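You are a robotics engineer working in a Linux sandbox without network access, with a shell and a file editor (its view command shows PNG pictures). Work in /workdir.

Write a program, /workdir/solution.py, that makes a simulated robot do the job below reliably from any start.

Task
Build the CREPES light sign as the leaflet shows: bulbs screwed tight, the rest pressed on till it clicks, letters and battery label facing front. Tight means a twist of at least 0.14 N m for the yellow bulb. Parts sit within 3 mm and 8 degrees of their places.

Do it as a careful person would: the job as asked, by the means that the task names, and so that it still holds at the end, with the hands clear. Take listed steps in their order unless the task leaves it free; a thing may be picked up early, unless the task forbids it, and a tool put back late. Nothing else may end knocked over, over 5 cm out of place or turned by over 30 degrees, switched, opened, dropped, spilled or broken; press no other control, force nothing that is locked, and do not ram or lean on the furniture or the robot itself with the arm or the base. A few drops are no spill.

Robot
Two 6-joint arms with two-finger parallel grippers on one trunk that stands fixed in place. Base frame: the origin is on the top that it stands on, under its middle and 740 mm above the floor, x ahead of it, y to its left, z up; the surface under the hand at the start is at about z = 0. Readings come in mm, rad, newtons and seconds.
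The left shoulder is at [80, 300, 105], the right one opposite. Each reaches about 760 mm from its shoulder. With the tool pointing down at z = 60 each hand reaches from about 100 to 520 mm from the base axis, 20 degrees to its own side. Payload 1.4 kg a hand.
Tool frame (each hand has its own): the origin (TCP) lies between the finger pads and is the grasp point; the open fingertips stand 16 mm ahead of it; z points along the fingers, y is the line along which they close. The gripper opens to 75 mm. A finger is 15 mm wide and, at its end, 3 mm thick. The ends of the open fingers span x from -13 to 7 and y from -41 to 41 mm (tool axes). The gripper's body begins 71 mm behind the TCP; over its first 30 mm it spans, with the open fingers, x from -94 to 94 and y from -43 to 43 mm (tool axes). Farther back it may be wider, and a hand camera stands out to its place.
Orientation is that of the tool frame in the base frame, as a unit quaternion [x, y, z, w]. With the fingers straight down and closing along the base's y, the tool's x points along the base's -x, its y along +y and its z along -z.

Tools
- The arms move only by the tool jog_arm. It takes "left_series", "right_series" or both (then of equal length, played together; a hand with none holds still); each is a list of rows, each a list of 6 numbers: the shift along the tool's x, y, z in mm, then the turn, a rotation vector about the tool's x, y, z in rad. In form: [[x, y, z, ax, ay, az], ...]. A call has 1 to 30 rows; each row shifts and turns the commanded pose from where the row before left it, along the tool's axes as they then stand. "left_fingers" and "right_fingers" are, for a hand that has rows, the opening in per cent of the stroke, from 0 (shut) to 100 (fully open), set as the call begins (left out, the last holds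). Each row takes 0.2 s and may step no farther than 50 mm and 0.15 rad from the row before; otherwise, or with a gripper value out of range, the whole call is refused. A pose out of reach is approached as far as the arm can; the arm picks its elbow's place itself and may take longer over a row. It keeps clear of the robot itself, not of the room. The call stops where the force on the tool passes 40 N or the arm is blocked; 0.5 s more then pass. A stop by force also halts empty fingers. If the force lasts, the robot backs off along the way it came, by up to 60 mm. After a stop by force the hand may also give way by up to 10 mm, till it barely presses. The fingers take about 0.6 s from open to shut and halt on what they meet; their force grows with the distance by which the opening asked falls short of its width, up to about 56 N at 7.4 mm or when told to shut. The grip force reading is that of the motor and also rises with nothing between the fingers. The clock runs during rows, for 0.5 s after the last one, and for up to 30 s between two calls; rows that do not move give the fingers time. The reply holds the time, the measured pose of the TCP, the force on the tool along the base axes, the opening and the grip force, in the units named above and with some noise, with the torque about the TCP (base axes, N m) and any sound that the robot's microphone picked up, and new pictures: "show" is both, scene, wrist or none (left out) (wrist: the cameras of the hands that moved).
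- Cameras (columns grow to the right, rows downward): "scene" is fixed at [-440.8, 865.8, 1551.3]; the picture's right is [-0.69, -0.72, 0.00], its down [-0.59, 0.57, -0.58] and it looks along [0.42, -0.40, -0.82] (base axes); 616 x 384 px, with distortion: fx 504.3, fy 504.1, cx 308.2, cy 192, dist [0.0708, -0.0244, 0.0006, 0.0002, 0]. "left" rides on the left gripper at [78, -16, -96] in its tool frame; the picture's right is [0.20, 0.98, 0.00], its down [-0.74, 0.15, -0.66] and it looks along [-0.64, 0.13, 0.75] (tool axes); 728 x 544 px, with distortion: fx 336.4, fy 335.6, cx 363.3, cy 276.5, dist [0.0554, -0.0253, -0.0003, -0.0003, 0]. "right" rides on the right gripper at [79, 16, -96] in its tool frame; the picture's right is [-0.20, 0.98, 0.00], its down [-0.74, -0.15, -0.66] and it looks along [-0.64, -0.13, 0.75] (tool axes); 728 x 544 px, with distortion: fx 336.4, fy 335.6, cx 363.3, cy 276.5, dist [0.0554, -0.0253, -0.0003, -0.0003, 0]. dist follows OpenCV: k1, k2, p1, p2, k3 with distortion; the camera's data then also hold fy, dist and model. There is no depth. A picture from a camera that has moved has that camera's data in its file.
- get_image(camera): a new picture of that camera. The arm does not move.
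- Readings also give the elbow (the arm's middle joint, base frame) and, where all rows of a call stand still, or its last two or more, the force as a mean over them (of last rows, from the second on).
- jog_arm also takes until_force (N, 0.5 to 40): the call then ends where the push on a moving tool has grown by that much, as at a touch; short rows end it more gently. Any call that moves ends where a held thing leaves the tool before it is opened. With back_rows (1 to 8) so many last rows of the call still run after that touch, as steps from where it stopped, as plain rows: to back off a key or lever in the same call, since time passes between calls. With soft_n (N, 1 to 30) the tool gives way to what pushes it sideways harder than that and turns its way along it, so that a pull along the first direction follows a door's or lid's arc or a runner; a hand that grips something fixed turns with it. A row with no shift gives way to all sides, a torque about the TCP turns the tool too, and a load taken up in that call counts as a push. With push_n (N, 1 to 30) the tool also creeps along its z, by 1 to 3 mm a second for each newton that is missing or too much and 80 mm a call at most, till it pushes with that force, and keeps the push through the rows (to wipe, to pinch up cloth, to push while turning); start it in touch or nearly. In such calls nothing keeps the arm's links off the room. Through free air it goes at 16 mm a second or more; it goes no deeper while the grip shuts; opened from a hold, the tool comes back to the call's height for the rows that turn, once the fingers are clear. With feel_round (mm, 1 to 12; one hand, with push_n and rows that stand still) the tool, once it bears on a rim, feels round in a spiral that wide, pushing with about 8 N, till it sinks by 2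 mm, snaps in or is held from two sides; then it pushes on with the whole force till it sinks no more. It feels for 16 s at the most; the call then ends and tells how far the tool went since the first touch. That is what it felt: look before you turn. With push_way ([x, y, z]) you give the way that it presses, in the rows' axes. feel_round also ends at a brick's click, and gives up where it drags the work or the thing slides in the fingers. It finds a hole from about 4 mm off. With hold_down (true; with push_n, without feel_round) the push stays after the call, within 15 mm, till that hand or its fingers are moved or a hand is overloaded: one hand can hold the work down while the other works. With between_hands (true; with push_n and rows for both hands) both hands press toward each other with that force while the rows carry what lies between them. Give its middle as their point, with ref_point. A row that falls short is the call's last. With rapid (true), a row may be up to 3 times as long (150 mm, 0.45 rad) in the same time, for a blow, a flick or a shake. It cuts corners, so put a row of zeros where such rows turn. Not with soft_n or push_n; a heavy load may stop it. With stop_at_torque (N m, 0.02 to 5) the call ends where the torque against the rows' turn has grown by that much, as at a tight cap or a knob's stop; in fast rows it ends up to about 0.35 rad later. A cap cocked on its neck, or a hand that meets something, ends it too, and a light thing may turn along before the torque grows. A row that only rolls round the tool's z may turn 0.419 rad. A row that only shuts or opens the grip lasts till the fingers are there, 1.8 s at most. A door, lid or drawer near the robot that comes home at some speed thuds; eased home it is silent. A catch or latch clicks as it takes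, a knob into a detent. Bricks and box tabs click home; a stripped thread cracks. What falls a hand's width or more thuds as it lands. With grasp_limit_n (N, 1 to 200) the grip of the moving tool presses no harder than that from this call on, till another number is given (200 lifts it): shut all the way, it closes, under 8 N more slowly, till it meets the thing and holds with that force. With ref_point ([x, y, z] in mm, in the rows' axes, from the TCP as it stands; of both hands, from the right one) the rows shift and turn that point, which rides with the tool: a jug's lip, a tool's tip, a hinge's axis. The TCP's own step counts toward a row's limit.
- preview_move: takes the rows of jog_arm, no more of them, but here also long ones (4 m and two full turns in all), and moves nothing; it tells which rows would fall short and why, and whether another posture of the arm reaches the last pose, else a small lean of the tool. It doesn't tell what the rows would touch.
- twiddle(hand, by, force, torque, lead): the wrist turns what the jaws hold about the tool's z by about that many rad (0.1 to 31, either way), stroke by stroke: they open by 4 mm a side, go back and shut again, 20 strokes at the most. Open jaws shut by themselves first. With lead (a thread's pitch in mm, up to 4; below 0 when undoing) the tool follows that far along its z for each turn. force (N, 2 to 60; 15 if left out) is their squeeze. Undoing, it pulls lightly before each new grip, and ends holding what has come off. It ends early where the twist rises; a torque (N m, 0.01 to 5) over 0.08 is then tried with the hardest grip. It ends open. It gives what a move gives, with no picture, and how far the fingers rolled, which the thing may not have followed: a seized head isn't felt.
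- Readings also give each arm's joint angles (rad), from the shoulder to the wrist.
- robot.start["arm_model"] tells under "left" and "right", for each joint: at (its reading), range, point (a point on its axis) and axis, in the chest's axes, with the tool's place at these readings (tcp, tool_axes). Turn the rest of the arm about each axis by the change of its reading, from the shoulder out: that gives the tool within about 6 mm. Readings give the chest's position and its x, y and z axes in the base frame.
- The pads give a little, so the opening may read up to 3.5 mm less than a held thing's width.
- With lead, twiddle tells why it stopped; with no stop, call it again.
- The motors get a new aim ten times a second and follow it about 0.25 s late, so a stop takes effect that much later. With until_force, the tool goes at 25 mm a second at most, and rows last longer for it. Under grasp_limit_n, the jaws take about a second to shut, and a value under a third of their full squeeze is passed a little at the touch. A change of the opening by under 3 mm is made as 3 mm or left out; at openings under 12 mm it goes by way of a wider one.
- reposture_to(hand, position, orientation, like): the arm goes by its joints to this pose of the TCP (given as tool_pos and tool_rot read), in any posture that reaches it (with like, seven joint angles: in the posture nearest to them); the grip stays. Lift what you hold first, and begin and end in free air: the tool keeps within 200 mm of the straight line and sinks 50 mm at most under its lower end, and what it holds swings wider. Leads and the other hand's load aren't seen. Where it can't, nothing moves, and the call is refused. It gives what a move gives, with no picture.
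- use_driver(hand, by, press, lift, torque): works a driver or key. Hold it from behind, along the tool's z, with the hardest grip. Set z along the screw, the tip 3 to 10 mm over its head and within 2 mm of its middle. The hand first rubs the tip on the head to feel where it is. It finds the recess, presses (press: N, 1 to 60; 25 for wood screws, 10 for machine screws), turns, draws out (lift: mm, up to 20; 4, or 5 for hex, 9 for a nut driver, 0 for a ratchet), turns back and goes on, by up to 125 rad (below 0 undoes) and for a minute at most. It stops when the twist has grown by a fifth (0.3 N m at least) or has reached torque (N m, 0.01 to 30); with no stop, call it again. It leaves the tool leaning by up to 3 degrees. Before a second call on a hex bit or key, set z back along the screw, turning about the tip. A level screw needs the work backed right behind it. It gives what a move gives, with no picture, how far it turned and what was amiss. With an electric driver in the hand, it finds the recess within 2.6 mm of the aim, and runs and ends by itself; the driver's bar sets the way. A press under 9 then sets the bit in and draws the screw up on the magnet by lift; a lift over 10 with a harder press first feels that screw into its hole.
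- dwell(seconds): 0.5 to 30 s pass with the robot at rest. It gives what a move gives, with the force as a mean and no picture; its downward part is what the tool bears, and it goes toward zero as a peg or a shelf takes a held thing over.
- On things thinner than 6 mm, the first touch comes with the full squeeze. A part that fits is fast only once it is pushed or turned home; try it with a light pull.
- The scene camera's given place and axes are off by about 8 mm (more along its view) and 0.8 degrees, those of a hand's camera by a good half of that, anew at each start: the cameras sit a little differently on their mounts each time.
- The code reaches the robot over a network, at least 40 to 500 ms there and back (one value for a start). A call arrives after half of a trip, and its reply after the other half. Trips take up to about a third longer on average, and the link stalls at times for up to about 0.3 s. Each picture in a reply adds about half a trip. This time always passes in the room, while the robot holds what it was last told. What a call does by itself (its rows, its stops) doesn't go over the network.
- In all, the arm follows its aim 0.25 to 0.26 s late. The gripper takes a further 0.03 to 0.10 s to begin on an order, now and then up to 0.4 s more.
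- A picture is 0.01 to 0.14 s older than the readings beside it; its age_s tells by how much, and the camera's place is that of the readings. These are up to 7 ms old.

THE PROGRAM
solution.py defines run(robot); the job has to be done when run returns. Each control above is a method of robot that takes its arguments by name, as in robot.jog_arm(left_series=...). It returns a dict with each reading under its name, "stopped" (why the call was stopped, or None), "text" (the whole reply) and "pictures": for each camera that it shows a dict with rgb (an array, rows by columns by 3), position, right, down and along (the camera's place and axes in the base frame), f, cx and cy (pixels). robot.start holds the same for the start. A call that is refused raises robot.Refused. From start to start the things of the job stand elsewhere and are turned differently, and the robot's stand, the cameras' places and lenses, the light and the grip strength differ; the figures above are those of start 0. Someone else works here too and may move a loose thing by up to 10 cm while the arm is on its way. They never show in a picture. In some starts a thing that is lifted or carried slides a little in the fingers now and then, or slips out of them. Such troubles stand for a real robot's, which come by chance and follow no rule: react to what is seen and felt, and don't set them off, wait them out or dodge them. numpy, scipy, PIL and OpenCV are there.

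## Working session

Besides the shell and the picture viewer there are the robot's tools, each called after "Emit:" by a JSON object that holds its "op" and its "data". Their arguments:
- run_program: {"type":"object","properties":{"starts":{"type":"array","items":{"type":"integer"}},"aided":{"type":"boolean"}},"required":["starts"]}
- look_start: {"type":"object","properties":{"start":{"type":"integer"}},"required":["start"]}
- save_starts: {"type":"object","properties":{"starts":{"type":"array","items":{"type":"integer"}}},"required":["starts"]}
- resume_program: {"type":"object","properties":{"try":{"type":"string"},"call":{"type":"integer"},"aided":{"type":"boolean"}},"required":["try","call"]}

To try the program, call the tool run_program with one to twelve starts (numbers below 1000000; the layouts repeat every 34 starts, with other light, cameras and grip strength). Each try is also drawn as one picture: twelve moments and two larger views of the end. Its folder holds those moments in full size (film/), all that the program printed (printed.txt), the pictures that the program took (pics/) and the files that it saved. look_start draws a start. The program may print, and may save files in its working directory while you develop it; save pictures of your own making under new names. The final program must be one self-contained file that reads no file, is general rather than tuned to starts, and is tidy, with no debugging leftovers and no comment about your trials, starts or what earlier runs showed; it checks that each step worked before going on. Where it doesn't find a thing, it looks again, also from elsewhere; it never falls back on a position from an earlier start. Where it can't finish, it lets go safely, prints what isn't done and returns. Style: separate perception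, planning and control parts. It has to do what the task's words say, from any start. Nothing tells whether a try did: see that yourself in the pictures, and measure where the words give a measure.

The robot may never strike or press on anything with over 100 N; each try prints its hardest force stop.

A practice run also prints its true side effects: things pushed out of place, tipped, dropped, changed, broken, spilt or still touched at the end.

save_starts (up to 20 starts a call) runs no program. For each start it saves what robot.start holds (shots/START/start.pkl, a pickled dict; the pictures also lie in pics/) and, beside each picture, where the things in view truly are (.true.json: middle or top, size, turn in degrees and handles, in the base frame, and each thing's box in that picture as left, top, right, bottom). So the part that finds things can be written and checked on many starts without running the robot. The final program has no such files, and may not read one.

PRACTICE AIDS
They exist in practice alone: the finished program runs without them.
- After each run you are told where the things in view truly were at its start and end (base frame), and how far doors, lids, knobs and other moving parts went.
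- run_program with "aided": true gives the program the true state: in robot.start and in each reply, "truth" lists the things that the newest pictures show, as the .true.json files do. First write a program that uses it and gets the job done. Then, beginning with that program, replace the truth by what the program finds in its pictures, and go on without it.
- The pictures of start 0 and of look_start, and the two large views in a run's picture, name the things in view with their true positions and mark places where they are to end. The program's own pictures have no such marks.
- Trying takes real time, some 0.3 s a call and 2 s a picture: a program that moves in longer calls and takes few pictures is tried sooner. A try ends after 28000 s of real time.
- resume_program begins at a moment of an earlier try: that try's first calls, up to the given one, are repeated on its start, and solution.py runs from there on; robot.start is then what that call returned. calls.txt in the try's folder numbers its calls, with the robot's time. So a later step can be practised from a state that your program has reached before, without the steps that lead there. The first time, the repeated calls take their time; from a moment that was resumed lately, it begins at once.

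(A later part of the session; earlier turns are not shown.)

```bash
cd /workdir && cat src/40*.py src/42*.py src/45*.py
```

```text
# ----------------------------------------------------------------------------------------------
# Perception: pictures and fitting models to them
# ----------------------------------------------------------------------------------------------


def ramp(values, low, high):
    return np.clip((values - low) / (high - low), 0.0, 1.0)


def disc(radius):
    return np.uint8(np.hypot(*np.mgrid[-radius:radius + 1, -radius:radius + 1]) <= radius + 0.4)


def commonest(values):
    counts, borders = np.histogram(values, 60)
    peak = np.argmax(ndimage.uniform_filter1d(counts, 5))
    return (borders[peak] + borders[peak + 1]) / 2


class Picture:
    """One camera picture with its lens and, for each material, how much each pixel looks like it."""

    def __init__(self, shot):
        axes = np.array([shot["right"], shot["down"], shot["along"]], float).T
        self.given = pose(Rotation.from_matrix(axes).as_matrix(), shot["position"])
        self.camera = self.given
        self.focal = np.array([shot["f"], shot.get("fy", shot["f"])], float)
        self.centre = np.array([shot["cx"], shot["cy"]], float) - 0.5
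        self.lens = np.array(shot.get("dist", np.zeros(5)), float)
        self.rgb = cv2.GaussianBlur(np.asarray(shot["rgb"], np.float32), (0, 0), 0.7)
        self.size = np.array(self.rgb.shape[1::-1])
        self.hidden = np.zeros(self.rgb.shape[:2], np.uint8)
        self.looks = self._classify()

    def _classify(self):
        red, green, blue = cv2.split(cv2.GaussianBlur(self.rgb, (0, 0), 0.6) + 4.0)
        bright = np.maximum(np.maximum(red, green), blue)
        looks = np.zeros((TABLE + 1,) + red.shape, np.float32)
        looks[NOTHING] = 1.0
        looks[BLUE] = ramp((blue - red) / (blue + red + 30.0), 0.04, 0.16)
        looks[RED] = np.maximum(ramp(red / green, 1.45, 2.1), ramp(red - green, 24.0, 42.0))
        looks[RED] *= ramp((green - blue) / np.maximum(red - green, 1.0), 0.55, 0.38)
        redness = np.maximum(np.log(red / green) - 0.11, 0.01)
        looks[RED] *= ramp(redness / cv2.dilate(redness, disc(3)), 0.28, 0.48)
        looks[YELLOW] = ramp(green / blue, 1.6, 2.3) * ramp(red / green, 1.55, 1.42)
        looks[BLACK] = ramp(bright, 105.0, 65.0) * ramp(blue - red, 45.0, 25.0) * (1 - looks[RED])
        looks[BRASS] = ramp(blue / red, 1.3, 0.9)
        looks[STEEL] = (1 - looks[[BLUE, RED, YELLOW]].max(0)) * ramp(bright, 30.0, 50.0)
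        cool, warm = (cv2.GaussianBlur(np.log(channel / green), (0, 0), 1.0) for channel in (blue, red))
        beige = (cool > -0.42) & (cool < -0.19) & (warm > 0.0) & (warm < 0.22) & (green > 60.0)
        usual = [commonest(tint[beige]) for tint in (cool, warm)] if beige.sum() > 500 else [-0.27, 0.11]
        cool, warm, light = cool - usual[0], warm - usual[1], green / (np.median(green[beige]) if beige.any() else 140.0)
        plain = np.float32((np.abs(cool) < 0.09) & (np.abs(warm) < 0.07) & (light > 0.5))
        sheen = np.maximum(cv2.blur(cool * plain, (71, 71)) / (cv2.blur(plain, (71, 71)) + 0.02), 0.0)
        looks[PALE] = ramp(np.abs(warm + 0.01), 0.10, 0.07) * ramp(light, 0.35, 0.5)
        looks[PALE] *= ramp(cool - sheen, 0.025, 0.06) * ramp(cool, 0.36, 0.28)
        looks[GREEN] = ramp(warm, -0.22, -0.34) * ramp(green / blue, 1.0, 1.1) * ramp(green - red, 3.0, 9.0)
        looks[TABLE] = ramp(np.abs(warm), 0.07, 0.05) * ramp(cool, 0.05, 0.035) * ramp(cool, -0.16, -0.12)
        looks[TABLE] *= ramp(light, 0.48, 0.58)
        return np.uint8(255 * looks)

    def look_of(self, materials, pixels):
        """How much (0 to 1) each pixel looks like the material given for it."""
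        cells = np.clip(np.round(pixels), 0, self.size - 1).astype(int)
        return self.looks[materials, cells[..., 1], cells[..., 0]] / 255.0

    def project(self, points):
        """Pixels of points given in the camera's axes."""
        flat = points[..., :2] / np.maximum(points[..., 2:], 1e-3)
        square = np.minimum(np.sum(flat ** 2, -1, keepdims=True), 2.5)
        k1, k2, p1, p2, k3 = self.lens
        x, y = flat[..., :1], flat[..., 1:]
        skew = np.concatenate([2 * p1 * x * y + p2 * (square + 2 * x * x),
                               2 * p2 * x * y + p1 * (square + 2 * y * y)], -1)
        skew = np.clip(skew, -0.01, 0.01)
        return (flat * (1 + square * (k1 + square * (k2 + square * k3))) + skew) * self.focal + self.centre

    def rays(self, pixels):
        """Directions, in the camera's axes, of pixels."""
        matrix = np.array([[self.focal[0], 0, self.centre[0]], [0, self.focal[1], self.centre[1]], [0, 0, 1]])
        flat = cv2.undistortPoints(np.asarray(pixels, float).reshape(-1, 1, 2), matrix, self.lens)[:, 0]
        return np.c_[flat, np.ones(len(flat))]

    def pixels_of(self, points):
        """Pixels of points given in the room."""
        return self.project(carry(inverse(self.camera), points))

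    def colours(self, pixels):
        pixels = np.asarray(pixels, np.float32)
        return cv2.remap(self.rgb, pixels[..., 0], pixels[..., 1], cv2.INTER_LINEAR, borderMode=cv2.BORDER_REPLICATE)

    def shows(self, pixels, border=3):
        """Which pixels lie in the picture and are not covered by the hand."""
        within = np.all((pixels > border) & (pixels < self.size - 1 - border), -1)
        cells = np.clip(pixels, 0, self.size - 1).astype(int)
        return within & (self.hidden[cells[..., 1], cells[..., 0]] == 0)

    def cover(self, points, grow, mask=None):
        """Marks the hull of points (camera axes) as hiding what lies behind it."""
        points = points[points[:, 2] > 8.0]
        if len(points) > 2:
            hull = cv2.convexHull(np.int32(np.clip(self.project(points), -4000, 4000)))
            mask = self.hidden if mask is None else mask
            cv2.fillConvexPoly(mask, hull, 1)
            cv2.polylines(mask, [hull], True, 1, 2 * grow + 1)


class Contour:
    """The edges of a model that a camera sees, with the material on each side of them."""

    def __init__(self, model, seen_from, picture, blockers=()):
        eye = inverse(seen_from)[:3, 3]
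        view = unit(model.points - eye)
        a, b = np.sum(model.first * view, 1), np.sum(model.second * view, 1)
        rim = a * b < 0
        crease = (np.maximum(a, b) < -0.12) & model.sharp
        keep = np.flatnonzero(rim | crease)
        view, rim, first, second = view[keep], rim[keep, None], model.first[keep], model.second[keep]
        outward = unit(np.where(rim, np.abs(b[keep, None]) * first + np.abs(a[keep, None]) * second, first + second))
        points = model.points[keep] + model.radius[keep] * outward
        across = np.where(rim, outward, unit(np.cross(view, np.cross(first, second))))
        near_first = (a < b)[keep, None]
        near, far = np.where(near_first, first, second), np.where(near_first, second, first)
        lifted = points + np.where(rim, 1.4 * near - model.sharp[keep, None] * far, near + far)
        seen = carry(seen_from, points)
        visible = (seen[:, 2] > 20.0) & picture.shows(picture.project(seen), -25)
        visible[visible] = model.first_hit(lifted[visible], -view[visible]) == NOTHING
        for blocker, frame in blockers:
            into = inverse(frame) @ seen_from
            visible[visible] = blocker.first_hit(carry(into, lifted[visible]),
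                                                 -view[visible] @ into[:3, :3].T) == NOTHING
        self.index = keep[visible]
        self.points, self.across, self.rim = points[visible], across[visible], rim[visible, 0]
        self.inner = model.material[self.index]
        behind = model.first_hit(self.points + 1.6 * self.across, view[visible])
        self.outer = np.where(self.rim, behind, self.inner)

    def in_picture(self, seen_from, picture):
        """Camera points, pixels and unit normals in the picture."""
        seen = carry(seen_from, self.points)
        across = self.across @ seen_from[:3, :3].T
        pixels = picture.project(seen)
        along = unit(picture.project(seen + 0.2 * np.cross(across, unit(seen))) - pixels)
        normals = along[:, ::-1] * [1, -1]
        sign = np.sign(np.sum(normals * (picture.project(seen + 0.2 * across) - pixels), 1))
        return seen, pixels, normals * sign[:, None]

    def match(self, picture, pixels, normals, reach):
        """How far along its normal each edge is found (pixels), and how well it shows (0 to 1)."""
        steps = np.arange(-np.ceil(2 * reach) - 3, np.ceil(2 * reach) + 4)
        line = pixels[:, None] + steps[None, :, None] * normals[:, None]
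        beside = normals[:, None, ::-1] * [1.2, -1.2]
        colour = sum(picture.colours(line + k * beside) for k in (-1, 0, 1)) / 3
        rows = np.arange(len(pixels))
        slope = np.linalg.norm(colour[:, 4:-2] - colour[:, 2:-4], axis=2)
        level = (colour[:, 5:-1] + colour[:, 1:-5]).sum(2) / 6 + 25.0
        inner, outer = (np.where(side == PALE, STEEL, side) for side in (self.inner, self.outer))
        own, other = picture.look_of(inner[:, None], line), picture.look_of(outer[:, None], line)
        plain = (inner == outer) | (inner == STEEL)
        beyond = np.where((self.outer == NOTHING)[:, None], 1 - 0.85 * own, other)
        fitting = own[:, 1:-5] * np.where(plain[:, None], np.maximum(other, 0.5), beyond)[:, 5:-1]
        contrast = np.maximum(slope - 2.0, 0.0) / level
        strength = contrast / (contrast + 0.08) * fitting * picture.shows(line[:, 3:-3])
        peak = np.zeros(slope.shape, bool)
        peak[:, 1:-1] = (slope[:, 1:-1] >= slope[:, :-2]) & (slope[:, 1:-1] > slope[:, 2:])
        steps = steps[3:-3]
        best = np.argmax(strength * peak * np.exp(-0.5 * (steps / (1.2 * reach)) ** 2), 1).clip(1, len(steps) - 2)
        before, at, after = (slope[rows, best + k] for k in (-1, 0, 1))
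        fine = np.clip(0.5 * (after - before) / np.maximum(2 * at - before - after, 1e-6), -0.5, 0.5)
        return steps[best] + fine, (strength * peak)[rows, best] * picture.shows(pixels)


def edge_jacobian(points, seen, normals, rotation, picture):
    """Pixels that each edge moves along its normal for a small step of the model in its own axes."""
    scaled = normals * picture.focal / seen[:, 2:]
    pull = np.c_[scaled, -np.sum(scaled * seen[:, :2], 1) / seen[:, 2]] @ rotation
    return np.c_[pull, np.cross(points, pull)]


@dataclass
class Fit:
    """A model's pose in the camera's axes, what the picture tells of it, and the share of edges met."""
    seen_from: np.ndarray
    information: np.ndarray
    support: float
    count: int


def fit_model(model, picture, guess, spread, reaches, blockers=(), start=None):
    """Moves a model till its edges lie on those of the picture; spread is the guess's covariance."""
    current, firmness = guess if start is None else start, np.linalg.inv(spread)
    information, support, count = np.zeros((6, 6)), 0.0, 0
    for reach in reaches:
        contour = Contour(model, current, picture, blockers)
        if len(contour.points) < 8:
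            return Fit(current, np.zeros((6, 6)), 0.0, 0)
        trust = np.where(contour.inner != contour.outer, 1.0, 0.4 if reach < 5 else 0.1)
        trust = np.where(contour.inner == PALE, 1.0, trust * np.where(contour.rim, 1.0, 0.5))
        for _ in range(2):
            _, pixels, normals = contour.in_picture(current, picture)
            offsets, strength = contour.match(picture, pixels, normals, reach)
            found = pixels + offsets[:, None] * normals
            scale = max(0.35 * reach, 0.5)
            for _ in range(3):
                seen = carry(current, contour.points)
                miss = np.sum((found - picture.project(seen)) * normals, 1)
                weight = trust * strength / (1 + (miss / scale) ** 2) / (2.0 * scale) ** 2
                jacobian = edge_jacobian(contour.points, seen, normals, current[:3, :3], picture)
                information = jacobian.T @ (weight[:, None] * jacobian)
                pull = jacobian.T @ (weight * miss) - firmness @ to_step(inverse(guess) @ current)
                current = current @ from_step(np.linalg.solve(information + firmness, pull))
        usable = picture.shows(pixels) * trust
        met = usable * ramp(strength, 0.1, 0.35) * (np.abs(miss) < 1.5)
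        support, count = met.sum() / max(usable.sum(), 1.0), int((met > 0.1).sum())
    return Fit(current, information, support, count)


def spread_of(shifts, turns, about=(0.0, 0.0, 0.0), axes=np.eye(3)):
    """Covariance of a pose step, from deviations (mm, degrees) along given axes about a point."""
    deviations = np.concatenate([np.broadcast_to(shifts, 3), np.radians(np.broadcast_to(turns, 3))])
    spread = adjoint(pose(axes, about)) * deviations
    return spread @ spread.T


def adjoint(frame):
    """Takes a small step in a frame's own axes to the same step in its parent's."""
    rotation = frame[:3, :3]
    return np.block([[rotation, np.cross(frame[:3, 3], rotation.T).T], [np.zeros((3, 3)), rotation]])
# ----------------------------------------------------------------------------------------------
# Perception: searching a picture for things
# ----------------------------------------------------------------------------------------------


def patches(mask):
    """The pixels of each connected patch of a mask that is more than a speck."""
    _, labels, stats, _ = cv2.connectedComponentsWithStats(cv2.morphologyEx(np.uint8(mask), cv2.MORPH_OPEN, disc(1)))
    return [np.argwhere(labels == label)[:, ::-1] for label in 1 + np.flatnonzero(stats[1:, cv2.CC_STAT_AREA] >= 40)]


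def laid_flat(picture, pixels, height):
    """The middle and the area (mm2) of some pixels, as thrown on a level plane."""
    eye, some = picture.camera[:3, 3], pixels[::1 + len(pixels) // 400]
    rays = picture.rays(some) @ picture.camera[:3, :3].T
    depths = (height - eye[2]) / np.minimum(rays[:, 2], -1e-3)
    areas = depths ** 3 / (picture.focal.prod() * (eye[2] - height))
    return np.average(eye + rays * depths[:, None], 0, areas), areas.mean() * len(pixels)


@dataclass
class Match:
    """A pose and the area (mm2) that speaks for it; that as a share of the thing; how much of its place shows."""
    pose: np.ndarray
    gain: float
    agreement: float
    shown: float


class Overhead:
    """A part of a picture laid flat on a level plane, where drawings of things are slid over it."""

    def __init__(self, picture, colour, taken, centre, half, cell):
        self.eye, self.colour, self.centre, self.cell = picture.camera[:3, 3], colour, centre, cell
        span = cell * np.arange(-int(half / cell), int(half / cell) + 1)
        pixels = picture.pixels_of(centre + np.stack(np.meshgrid(span, span, [0.0], indexing="ij"), -1)[:, :, 0])
        cells = np.clip(pixels, 0, picture.size - 1).astype(int)
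        shown = picture.shows(pixels) & (taken[cells[..., 1], cells[..., 0]] == 0)
        self.layers = np.float32(np.stack([shown * picture.look_of(colour, pixels),
                                           shown * picture.look_of(BLACK, pixels), shown], -1))

    def draw(self, skin, materials, frame):
        """The materials that the camera would see, and the cell of the drawing's corner from the centre."""
        points = carry(frame, skin) - self.eye
        flat = self.eye[:2] + points[:, :2] * (self.centre[2] - self.eye[2]) / points[:, 2:] - self.centre[:2]
        cells = np.round(flat / self.cell).astype(int)
        corner = cells.min(0) - 3
        drawing = np.zeros(np.minimum(cells.max(0) - corner + 4, len(self.layers)), np.uint8)
        order = np.argsort(-np.sum(points ** 2, 1))
        drawing[tuple(np.minimum(cells - corner, np.array(drawing.shape) - 1)[order].T)] = materials[order]
        return drawing, corner

    def match(self, skin, materials, frame):
        """The best shift of a thing that is posed over the origin."""
        frame = shift(*self.centre[:2], 0) @ frame
        drawing, corner = self.draw(skin, materials, frame)
        own, dark, body = np.float32(drawing == self.colour), np.float32(drawing == BLACK), np.uint8(drawing > 0)
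        ring = cv2.dilate(body, disc(3)) - cv2.dilate(body, disc(1))
        gains = cv2.matchTemplate(self.layers, np.dstack([2 * own - dark - ring, 2 * dark, -own - dark]), cv2.TM_CCORR)
        row, col = np.unravel_index(gains.argmax(), gains.shape)
        shown = self.layers[row:row + len(own), col:col + own.shape[1], 2]
        place = cv2.fillConvexPoly(ring, cv2.convexHull(cv2.findNonZero(body)), 1) > 0
        moved = (np.array([row, col]) - len(self.layers) // 2 - corner) * self.cell
        return Match(shift(*moved, 0) @ frame, gains[row, col] * self.cell ** 2,
                     gains[row, col] / max(np.sum(shown * (own + dark)), 1.0), shown[place].mean())

    def best(self, model, skin, rest, yaws):
        """The best match of a model in one rest; only the upper faces of pale things show their colour."""
        materials = model.material_at(skin)
        if self.colour == PALE:
            points = carry(rest, skin)
            inner = model.material_at(carry(inverse(rest), points + 2.5 * unit(points * [1, 1, 0]))) != NOTHING
            materials = np.where(inner & (points[:, 2] > points[:, 2].max() - 2.5), PALE, STEEL)
        return max((self.match(skin, materials, on_table(0, 0, yaw) @ rest) for yaw in yaws), key=lambda match: match.gain)
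# ----------------------------------------------------------------------------------------------
# Perception: where the tools and cameras truly are
# ----------------------------------------------------------------------------------------------


def gravity_load(hand, joints):
    """A rough figure for the torque (N m) that the arm's own weight puts on each joint."""
    tool, points, axes = arm_chain(hand, joints)
    masses = [((points[..., 1, :] + points[..., 2, :]) / 2, 1.3, 2), ((points[..., 2, :] + points[..., 3, :]) / 2, 1.0, 3),
              (points[..., 3, :], 0.4, 4), (points[..., 4, :], 0.4, 5), (carry(tool, [-44.0, 0.0, -90.0]), 0.8, 6)]
    return sum(np.sum(np.cross(place[..., None, :] - points, -9.81e-3 * mass * UP) * axes, -1) * (np.arange(6) < borne_by)
               for place, mass, borne_by in masses)


@dataclass
class Sighting:
    """A thing's measured pose from one hand; expected is None for the sign's base."""
    hand: str
    joints: np.ndarray
    from_tool: np.ndarray
    whiten: np.ndarray
    expected: np.ndarray


class Calibration:
    """Each joint's offset, gain and sag, and the place of the sign's base, fitted to all sightings."""

    USUAL_POSTURE = np.array([0.0, 0.5, 1.4, 1.1, np.pi / 2, 0.0])
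    DEVIATIONS = np.concatenate([np.tile(np.repeat([0.05, 0.008, 0.003], 6), 2), [500.0, 500.0, 2.0]])

    def __init__(self):
        self.values = np.zeros(len(self.DEVIATIONS))
        self.spread = np.diag(self.DEVIATIONS ** 2)
        self.sightings = []

    @property
    def base(self):
        return on_table(*self.values[-3:])

    def error(self, hand, joints, values=None):
        """What has to be added to joint readings."""
        values = self.values if values is None else values
        offset, gain, sag = np.split(values[..., 18 * HANDS.index(hand):][..., :18], 3, -1)
        return offset + gain * (joints - self.USUAL_POSTURE) + sag * gravity_load(hand, joints)

    def true_joints(self, hand, joints):
        return joints + self.error(hand, joints)

    def true_tool(self, hand, joints):
        return arm_pose(hand, self.true_joints(hand, joints))

    def read_joints(self, hand, tool):
        """The readings at which the tool truly has these poses."""
        true = arm_joints(hand, tool)
        return true - self.error(hand, true - self.error(hand, true))

    def doubt(self, hand, joints):
        """Covariance of the true tool pose, as a step in its own axes."""
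        trials = self.values + np.diag(self.DEVIATIONS) * 1e-3
        moved = arm_pose(hand, joints + self.error(hand, joints, trials))
        jacobian = to_step(inverse(self.true_tool(hand, joints)) @ moved).T / (self.DEVIATIONS * 1e-3)
        return jacobian @ self.spread @ jacobian.T + spread_of(1.5, 0.25)

    def learn(self, hand, joints, mount, fit, expected=None):
        """Takes in a fit of the base, or of a loose thing whose height and tilt are as expected."""
        from_tool = mount @ fit.seen_from
        lever = adjoint(inverse(from_tool))
        spread = np.linalg.inv(fit.information + np.linalg.inv(spread_of(300, 60))) + lever @ spread_of(1.0, 0.2) @ lever.T
        if expected is not None:
            spread += spread_of([300, 300, 0.5], [0.3, 0.3, 60], axes=expected[:3, :3].T)
        elif not any(sighting.expected is None for sighting in self.sightings):
            first = self.true_tool(hand, joints) @ from_tool
            self.values[-3:] = *first[:2, 3], heading(first)
        self.sightings.append(Sighting(hand, joints, from_tool, np.linalg.inv(np.linalg.cholesky(spread)), expected))
        for _ in range(6):
            if self._improve() < 0.01:
                break

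    def _misses(self, trials):
        """The whitened misses (trial, sighting, 6) for a stack of trial values."""
        base, misses = on_table(*trials[:, -3:].T)[:, None], []
        for hand in HANDS:
            own = [sighting for sighting in self.sightings if sighting.hand == hand]
            if own:
                joints, from_tool, whiten = (np.array([getattr(sighting, name) for sighting in own])
                                             for name in ("joints", "from_tool", "whiten"))
                expected = np.stack([base[:, 0] if s.expected is None else np.broadcast_to(s.expected, base[:, 0].shape)
                                     for s in own], 1)
                seen = arm_pose(hand, joints + self.error(hand, joints, trials[:, None])) @ from_tool
                misses.append(np.einsum("sij,tsj->tsi", whiten, to_step(inverse(expected) @ seen)))
        return np.concatenate(misses, 1)

    def _improve(self):
        """One robust Gauss-Newton step; returns its size."""
        count = len(self.values)
        misses = self._misses(self.values + np.vstack([np.zeros(count), np.diag(self.DEVIATIONS) * 1e-4]))
        slopes = ((misses[1:] - misses[0]) / 1e-4).reshape(count, -1)
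        sizes = np.sum(misses[0] ** 2, 1)
        weights = np.repeat(1 / (1 + sizes / max(16.0, 3 * np.median(sizes))), 6)
        pull = self.values / self.DEVIATIONS * (np.arange(count) < count - 3)
        spread = np.linalg.inv((slopes * weights) @ slopes.T + np.eye(count))
        step = -spread @ (slopes @ (weights * misses[0].ravel()) + pull)
        self.values += step * self.DEVIATIONS
        self.spread = spread * np.outer(self.DEVIATIONS, self.DEVIATIONS)
        return np.abs(step).max()
```

```bash
cd /workdir && cat src/70*.py src/75*.py
```

```text
# ----------------------------------------------------------------------------------------------
# Control: the arms
# ----------------------------------------------------------------------------------------------

MOST_ROWS = 30
SWIFT, FAST, STEADY, SLOW = (90.0, 0.28), (46.0, 0.14), (22.0, 0.07), (8.0, 0.03)


class Setback(Exception):
    """A step did not go as planned; the caller looks again and plans anew."""


def paced(poses, pace, gentle_ends=False):
    """Row ends along a stack of poses (the first left out), at most a pace (mm, rad) apart."""
    steps = to_step(inverse(poses[:-1]) @ poses[1:])
    lengths = np.maximum(np.linalg.norm(steps[:, :3], axis=1) / pace[0], np.linalg.norm(steps[:, 3:], axis=1) / pace[1])
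    marks = np.concatenate([[0.0], np.cumsum(lengths + 1e-9)])
    sizes = np.ones(int(np.ceil(marks[-1])))
    if gentle_ends:
        sizes = np.concatenate([[0.4], sizes, [0.4]])
    ends = []
    for mark in np.cumsum(sizes) / sizes.sum() * marks[-1]:
        k = min(np.searchsorted(marks, mark), len(poses) - 1) - 1
        ends.append(blend(poses[k], poses[k + 1], (mark - marks[k]) / (marks[k + 1] - marks[k])))
    return ends


class Arm:
    """One arm: its readings, its true pose, and moves given as true poses."""

    def __init__(self, rig, hand):
        self.rig, self.hand, self.calibration = rig, hand, rig.calibration
        self.shape = HandShape(hand)
        self.aim = self.reading
        self.mount, self.mount_support = None, 0.0

    def value(self, name):
        return self.rig.reply[f"{self.hand}_{name}"]

    @property
    def reading(self):
        return pose(Rotation.from_quat(self.value("tool_rot")).as_matrix(), self.value("tool_pos"))

    @property
    def joints(self):
        return arm_joints(self.hand, self.reading)

    @property
    def tool(self):
        return self.calibration.true_tool(self.hand, self.joints)

    @property
    def gap(self):
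        return self.value("finger_gap")

    def as_read(self, tool):
        return arm_pose(self.hand, self.calibration.read_joints(self.hand, tool))

    def line(self, start, end, pace):
        """Row ends for a straight move between true poses."""
        return paced(np.array([self.as_read(start), self.as_read(end)]), pace)

    def way(self, joints, pace=FAST):
        """Row ends for a route given in joint angles."""
        return paced(arm_pose(self.hand, joints), pace, gentle_ends=True)

    def rows(self, ends, longest):
        """The rows that lead from the present aim through these poses."""
        rows = []
        for start, end in zip([self.aim] + ends, ends):
            stops = [start] + paced(np.array([start, end]), longest)
            rows += [to_step(inverse(a) @ b).round(5).tolist() for a, b in zip(stops, stops[1:])]
        return rows

    def jog(self, ends, gap=None, look=False, **options):
        """Runs through row ends (as read); returns why it was stopped, or None."""
        rows = self.rows(ends, (147.0, 0.44) if options.get("rapid") else (49.0, 0.148))
        if gap is not None:
            options[f"{self.hand}_fingers"] = float(np.clip(100 * gap / STROKE, 0, 100))
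        for chunk in np.array_split(np.arange(len(rows)), -(-len(rows) // MOST_ROWS)):
            if look and chunk[-1] == len(rows) - 1:
                options["show"] = "wrist"
            reply = self.rig.call("jog_arm", **{f"{self.hand}_series": [rows[k] for k in chunk]}, **options)
            if reply["stopped"]:
                break
        guided = {"push_n", "soft_n"} & set(options)
        self.aim = self.reading if reply["stopped"] or guided else ends[-1]
        return reply["stopped"]

    def grip(self, gap, **options):
        return self.jog([self.aim], gap, **options)

    def correct(self, tool, pace=SLOW, look=False):
        """Moves the aim by as much as the tool is off a true pose."""
        ends = paced(np.array([self.aim, self.aim @ inverse(self.reading) @ self.as_read(tool)]), pace)
        return self.jog(ends + ends[-1:] * look, look=look)


class Rig:
    """The robot: its two arms, its last reply and what is known of its errors."""

    def __init__(self, robot):
        self.robot, self.reply, self.heard = robot, robot.start, ""
        self.calibration = Calibration()
        self.arms = {hand: Arm(self, hand) for hand in HANDS}

    def call(self, name, **arguments):
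        try:
            self.reply = getattr(self.robot, name)(**arguments)
        except self.robot.Refused as refusal:
            raise Setback(f"a move was refused: {refusal}") from None
        self.heard += str(self.reply.get("heard") or "")
        return self.reply

    @property
    def clicked(self):
        return "snap" in self.heard or "click" in self.heard

    def links(self, seeing):
        """Sets of points whose hulls hold the robot's post and arms, but for one arm's wrist and hand."""
        cube = np.array(list(product((-1.0, 1.0), repeat=3)))
        chains = [(np.array([[0.0, 0.0, 20.0], [0.0, 0.0, 600.0]]), 32.0)]
        for hand, arm in self.arms.items():
            tool, points, _ = arm_chain(hand, self.calibration.true_joints(hand, arm.joints))
            chain = np.vstack([points[0] * [1, 1, 0.3], points[1:5], carry(tool, [-40.0, 0.0, -30.0])])
            chains.append((chain[:4] if arm is seeing else chain, 42.0))
        for chain, radius in chains:
            for start, end in zip(chain, chain[1:]):
                yield (np.linspace(start, end, 8)[:, None] + radius * cube).reshape(-1, 3)

    def shot(self, hand):
        """A hand's picture: that of the last reply if it has one, else a new one."""
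        if hand not in (self.reply.get("pictures") or {}):
            self.arms[hand].jog([self.arms[hand].aim], look=True)
        return self.reply["pictures"][hand]
# ----------------------------------------------------------------------------------------------
# Perception with the hands' cameras
# ----------------------------------------------------------------------------------------------

BODY_ROW = 435
COLOUR_HEIGHTS = {RED: 20.0, YELLOW: 50.0, PALE: 24.0}


@dataclass(eq=False)
class Thing:
    """A part of the kit: where it was last seen, how credibly, and the grips and views already tried on it."""
    kind: Kind
    pose: np.ndarray
    credit: float = 1.0
    socket: Seat = None
    seated: bool = False
    oriented: bool = False
    dropped: bool = False
    shunned: list = field(default_factory=list)
    views: list = field(default_factory=list)

    @property
    def middle(self):
        return carry(self.pose, self.kind.model.middle)

    @property
    def upright(self):
        return abs(self.pose[2, 2]) > 0.9


def nearest_rest(kind, frame):
    """The rest that is most like a pose, and that pose made to lie so, at its own height."""
    ups = np.array([rest[2, :3] for rest in kind.rests])
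    up = frame[2, :3]
    if kind.round:
        ups = ups @ turn(2, np.arctan2(up[1], up[0]) - np.arctan2(ups[-1, 1], ups[-1, 0])).T
    index = np.argmax(ups @ up)
    rotation = swing(frame[:3, :3] @ ups[index], UP) @ frame[:3, :3]
    return kind.rests[index], pose(rotation, carry(frame, kind.model.middle) - rotation @ kind.model.middle)


class Eyes:
    """Takes pictures with the true camera poses, and finds and measures things in them."""

    def __init__(self, rig, kinds):
        self.rig, self.calibration, self.kinds = rig, rig.calibration, kinds
        self.base = base_model()
        self.base_skin = self.base.skin(4)
        self.fingers = {side: fingers_model([side], 0.0) for side in (-1, 1)}

    def find_mount(self, arm):
        """Finds the camera's true place on the gripper from the outline of the open fingers."""
        picture = Picture(self.rig.shot(arm.hand))
        picture.hidden[BODY_ROW:] = 1
        guess, model = inverse(picture.given) @ arm.reading, fingers_model((-1, 1), arm.gap)
        spread = spread_of(4.0, 0.3, inverse(guess)[:3, 3])
        starts = [shift(x, y, 0) @ guess for x, y in ((0, 0), (5, 0), (-5, 0), (0, 5), (0, -5))]
        fit = max((fit_model(model, picture, guess, spread, [16, 10, 6, 3, 1.5], start=start) for start in starts),
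                  key=lambda fit: fit.support)
        if arm.mount is None or fit.support > arm.mount_support:
            arm.mount, arm.mount_support = inverse(fit.seen_from), fit.support

    def picture(self, arm):
        """A picture in which the robot's own parts are marked."""
        picture = Picture(self.rig.shot(arm.hand))
        picture.arm, picture.joints, picture.gap = arm, arm.joints, arm.gap
        self.placed(picture)
        picture.hidden[BODY_ROW:] = 1
        for link in self.rig.links(arm):
            picture.cover(carry(inverse(picture.camera), link), 2)
        picture.body = picture.hidden.copy()
        for side in (-1, 1):
            rings = finger_rings(FINGER + [FINGER_ROOT], side) + [0, side * arm.gap / 2, 0]
            for k in range(len(rings) - 1):
                picture.cover(carry(inverse(arm.mount), rings[k:k + 2].reshape(-1, 3)), 4)
        return picture

    def placed(self, picture):
        picture.tool = self.calibration.true_tool(picture.arm.hand, picture.joints)
        picture.camera = picture.tool @ picture.arm.mount
        return picture

    def measure(self, picture, model, guess, spread, reaches, others=()):
        """Fits a model that stands in the room; others are (model, pose) that may hide it."""
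        into = inverse(picture.camera)
        lever = adjoint(inverse(guess) @ picture.tool)
        spread = spread + lever @ self.calibration.doubt(picture.arm.hand, picture.joints) @ lever.T
        return fit_model(model, picture, into @ guess, spread, reaches, [(other, into @ at) for other, at in others])

    def measure_resting(self, picture, kind, guess, slack, reaches, others=()):
        """Fits a part that may have slid and turned on what it rests on; returns the fit and its pose."""
        spin = 0.1 if kind.round and guess[2, 2] > 0.9 else slack
        spread = spread_of([slack, slack, 1], [0.7, 0.7, spin], kind.model.middle, guess[:3, :3].T)
        fit = self.measure(picture, kind.model, guess, spread, reaches, others)
        return fit, nearest_rest(kind, picture.camera @ fit.seen_from)[1]

    def measure_held(self, picture, model, guess, spread, reaches, start=None):
        """Fits a model between the fingers; guess and start are in the tool frame."""
        into = inverse(picture.arm.mount)
        fingers = [(self.fingers[side], into @ shift(0, side * picture.gap / 2, 0)) for side in (-1, 1)]
        hidden, picture.hidden = picture.hidden, picture.body
        fit = fit_model(model, picture, into @ guess, spread, reaches, fingers, None if start is None else into @ start)
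        picture.hidden = hidden
        return fit

    def find_nearby(self, picture, kind, guess, others=()):
        """Fits a resting part that may be a finger's width from the guess; returns the fit and its pose."""
        near = [(model, at) for model, at in others if norm((at - guess)[:3, 3]) < 200]
        tries = [self.measure_resting(picture, kind, guess, 6.0, [20, 14, 9, 6, 3, 2], near)]
        if tries[0][0].support < 0.7:
            tries += [self.measure_resting(picture, kind, shift(x, y, 0) @ guess, 5.0, [14, 9, 6, 3, 2], near)
                      for x, y in ((10, 0), (-10, 0), (0, 10), (0, -10))]
        return max(tries, key=lambda found: found[0].support * min(found[0].count, 40))

    def find_held(self, picture, kind, gripped):
        """A held part's pose in the tool frame, and whether it has slid since it was gripped."""
        axes, point = gripped[:3, :3].T, inverse(gripped)[:3, 3]
        tight = spread_of([1.5, 0.7, 1.5], 0.5 if kind.name == "bulb" else [1.0, 1.5, 1.0], point, axes)
        firm = self.measure_held(picture, kind.model, gripped, tight, [9, 6, 3, 2, 1.5])
        wide = spread_of([6.0, 0.7, 6.0], [1.5, 2.0 if kind.name == "bulb" else 12.0, 1.5], point, axes)
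        steps = [(0, 0, 0), (0, 0, 0.2), (0, 0, -0.2), (6, 0, 0), (-6, 0, 0), (0, 6, 0)] if firm.support < 0.7 else []
        fits = [self.measure_held(picture, kind.model, gripped, wide, [16, 10, 6, 3, 2, 1.5],
                                  pose(turn(1, pitch), (x, 0, z)) @ gripped) for x, z, pitch in steps]
        loose = max(fits, key=lambda fit: fit.support * fit.count, default=firm)
        slid = loose.support > firm.support + 0.2 and loose.count > firm.count
        return picture.arm.mount @ (loose if slid else firm).seen_from, slid

    def confirms(self, picture, thing):
        """Whether a picture shows a known part where it is thought to be."""
        return self.measure_resting(picture, thing.kind, thing.pose, 2.0, [4, 2])[0].support > 0.55

    def empty_above(self, picture, things):
        """For each pixel, the height down to which it is known to look through empty space."""
        into, floor = inverse(picture.camera), np.full(picture.hidden.shape, 255, np.uint8)
        blue = cv2.dilate(cv2.morphologyEx(np.uint8(picture.looks[BLUE] > 128), cv2.MORPH_CLOSE, disc(22)), disc(6))
        shapes = [(carry(self.calibration.base, self.base_skin[::7]), HIGH_STEP, blue)]
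        shapes += [(points, points[:, 2].max() - 3, 1) for points in (carry(thing.pose, thing.kind.shell) for thing in things)]
        rim = np.c_[arc(0, 0, 36, 36, 0, 330, 12), np.full(12, 0.7 * BLOCK_TOP - BLOCK_FLOOR)]
        block = [thing.pose[:3, 3] + rim for thing in things if thing.kind.name == "bulb" and thing.upright]
        if block and np.ptp(block, (0, 1)).max() < 200:
            shapes.append((np.vstack(block), BLOCK_TOP, 1))
        for points, top, fitting in sorted(shapes, key=lambda shape: -shape[1]):
            outline = np.zeros_like(floor)
            picture.cover(carry(into, points), 5, outline)
            floor[(outline & fitting) > 0] = min(top, 255)
        floor[cv2.morphologyEx(np.uint8(picture.looks[TABLE] > 128), cv2.MORPH_OPEN, disc(2)) > 0] = 0
        return cv2.morphologyEx(floor, cv2.MORPH_OPEN, disc(3))

    def learn(self, picture, fit, expected=None):
        self.calibration.learn(picture.arm.hand, picture.joints, picture.arm.mount, fit, expected)
        self.placed(picture)

    def search_base(self, picture):
        """Looks for the sign's base, near its known place if it has one; returns the fit or None."""
        if self.calibration.sightings:
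            known = self.calibration.base
            centre, half, turns = known[:3, 3] + 45.0 * UP, 350.0, [heading(known) + np.radians(np.arange(-12, 13, 3))]
        else:
            blue = patches((picture.looks[BLUE] > 128) & (picture.hidden == 0))
            flats = [flat for flat in (laid_flat(picture, patch, 45.0) for patch in blue) if foot_distance(flat[0]) < 700]
            centre, area = max(flats, key=lambda flat: flat[1], default=(None, 0.0))
            if area < 35000:
                return None
            half, turns = 400.0, np.radians(np.arange(0, 360, 4)).reshape(2, -1)
        overhead = Overhead(picture, BLUE, picture.hidden, centre, half, 5.0)
        matches = [overhead.best(self.base, self.base_skin, np.eye(4), yaws) for yaws in turns]
        fits = [fit_model(self.base, picture, inverse(picture.camera) @ match.pose, spread_of(15, 3), [20, 14, 9, 6, 3, 2])
                for match in matches if match.shown > 0.4 and match.agreement > 0.4]
        fits = [fit for fit in fits if fit.support > 0.55 and fit.count > 150 and self._ends_agree(picture, fit)]
        return max(fits, key=lambda fit: fit.support, default=None)

    def _ends_agree(self, picture, fit):
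        """Whether the blue ends where the fitted base does; its sockets alone would also fit one place along."""
        eye, votes = inverse(fit.seen_from)[:3, 3], []
        for end, (xs, zs, blue) in product((-1, 1), (((185, 200), [HIGH_STEP], True), ((235, 255), [0, HIGH_STEP], False))):
            points = np.array(list(product(np.multiply(end, xs), (22, 35, 55, 68), zs)), float)
            pixels = picture.project(carry(fit.seen_from, points))
            on_base = self.base.first_hit(np.tile(eye, (len(points), 1)), unit(points - eye)) != NOTHING
            shown = picture.shows(pixels) & (on_base == blue)
            votes.append(None if shown.sum() < 3 else (picture.look_of(BLUE, pixels)[shown].mean() > 0.5) == blue)
        expected = self.calibration.sightings and apart(self.calibration.base, picture.camera @ fit.seen_from)[0] < 25
        return False not in votes and (all(votes[:2]) or all(votes[2:]) or bool(expected))

    def search_parts(self, picture, known, rests):
        """Parts, other than the known ones, in a picture from afar; rests lists (kind, rest, how likely)."""
        taken, found = np.zeros_like(picture.hidden), []

        def take(thing):
            picture.cover(carry(inverse(picture.camera) @ thing.pose, thing.kind.shell), 3, taken)

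        for thing in known:
            take(thing)
        for colour in {kind.colour for kind, _, _ in rests}:
            for pixels in patches((picture.looks[colour] > 128) & (picture.hidden == 0) & (taken == 0)):
                while len(pixels) > 40:
                    centre, area = laid_flat(picture, pixels, COLOUR_HEIGHTS[colour])
                    steep = unit(picture.camera[:3, 3] - centre)[2] > 0.45
                    if not (steep and area < (7000 if colour == PALE else 14000) and foot_distance(centre) < 860):
                        break
                    overhead = Overhead(picture, colour, taken, centre, 95 + area / 200, 2.5)
                    thing = self._identify(picture, overhead, [rest for rest in rests if rest[0].colour == colour
                                                               and area > rest[0].least_area])
                    if thing is None:
                        break
                    found.append(thing)
                    take(thing)
                    pixels = pixels[taken[pixels[:, 1], pixels[:, 0]] == 0]
        return found

    def _identify(self, picture, overhead, rests):
        """The part that explains a patch best, or None."""
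        options = [(overhead.best(kind.model, kind.skin, rest, kind.yaws(rest)), kind, odds) for kind, rest, odds in rests]
        options.sort(key=lambda option: -option[0].gain * option[2])
        best, best_score = None, 0.0
        for match, kind, odds in options[:3]:
            if match.shown < 0.6 or match.agreement < 0.35 or match.gain < 0.85 * options[0][0].gain * options[0][2]:
                continue
            fit, frame = self.measure_resting(picture, kind, match.pose, 4.0, [6, 4, 3, 2])
            score = match.gain * odds * np.sqrt(fit.support)
            if fit.support > 0.45 and score > best_score and self._stands_alone(picture, kind, frame):
                sight = overhead.eye - frame[:3, 3]
                clarity = match.shown ** 6 * unit(sight)[2] ** 2 * 300.0 / max(np.linalg.norm(sight), 300.0)
                best, best_score = Thing(kind, frame, fit.support * odds * clarity), score
        return best

    @staticmethod
    def _stands_alone(picture, kind, frame):
        """Whether a pale part has the table round it, unlike a pale patch on something else."""
        if kind.colour != PALE:
            return True
        points, near, far = carry(inverse(picture.camera) @ frame, kind.shell), *np.zeros((2,) + picture.hidden.shape, np.uint8)
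        picture.cover(points, 5, near)
        picture.cover(points, 14, far)
        ring = (far > near) & (picture.hidden == 0)
        return ring.any() and np.mean((picture.looks[STEEL] > 128)[ring] & (picture.looks[PALE] < 128)[ring]
                                      & (picture.looks[BLACK] < 128)[ring]) > 0.7

    def likeliest_letter(self, picture, kind, frame):
        """Which letter a close picture shows at a pose, given what it was taken for."""
        middle = carry(frame, kind.model.middle)
        overhead = Overhead(picture, RED, picture.hidden, middle, 110.0, 2.5)
        rest = shift(*-middle[:2], 0) @ frame
        gains = {other.name: overhead.best(other.model, other.skin, rest, [0.0]).gain + 120.0 * (other is kind)
                 for other in self.kinds.values() if other.colour == RED}
        return self.kinds[max(gains, key=gains.get)]

    def read_label(self, picture, frame):
        """The battery's pose with its label in front and the label's band on top; None if no band shows."""
        band = np.mgrid[-13:14:3, -14:-13, 42:70:2].reshape(3, -1).T
        best, most = None, 0.12
        for rotation in (np.eye(3), turn(0, np.pi), turn(1, np.pi), turn(2, np.pi)):
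            middle = self.kinds["battery"].model.middle
            option = frame @ shift(*middle) @ pose(rotation) @ shift(*-middle)
            pixels = picture.pixels_of(carry(option, band))
            facing = unit(picture.camera[:3, 3] - carry(option, band.mean(0))) @ -option[:3, 1]
            share = np.mean(picture.look_of(GREEN, pixels) * picture.shows(pixels))
            if facing > 0.2 and share > most:
                best, most = option, share
        return best
```

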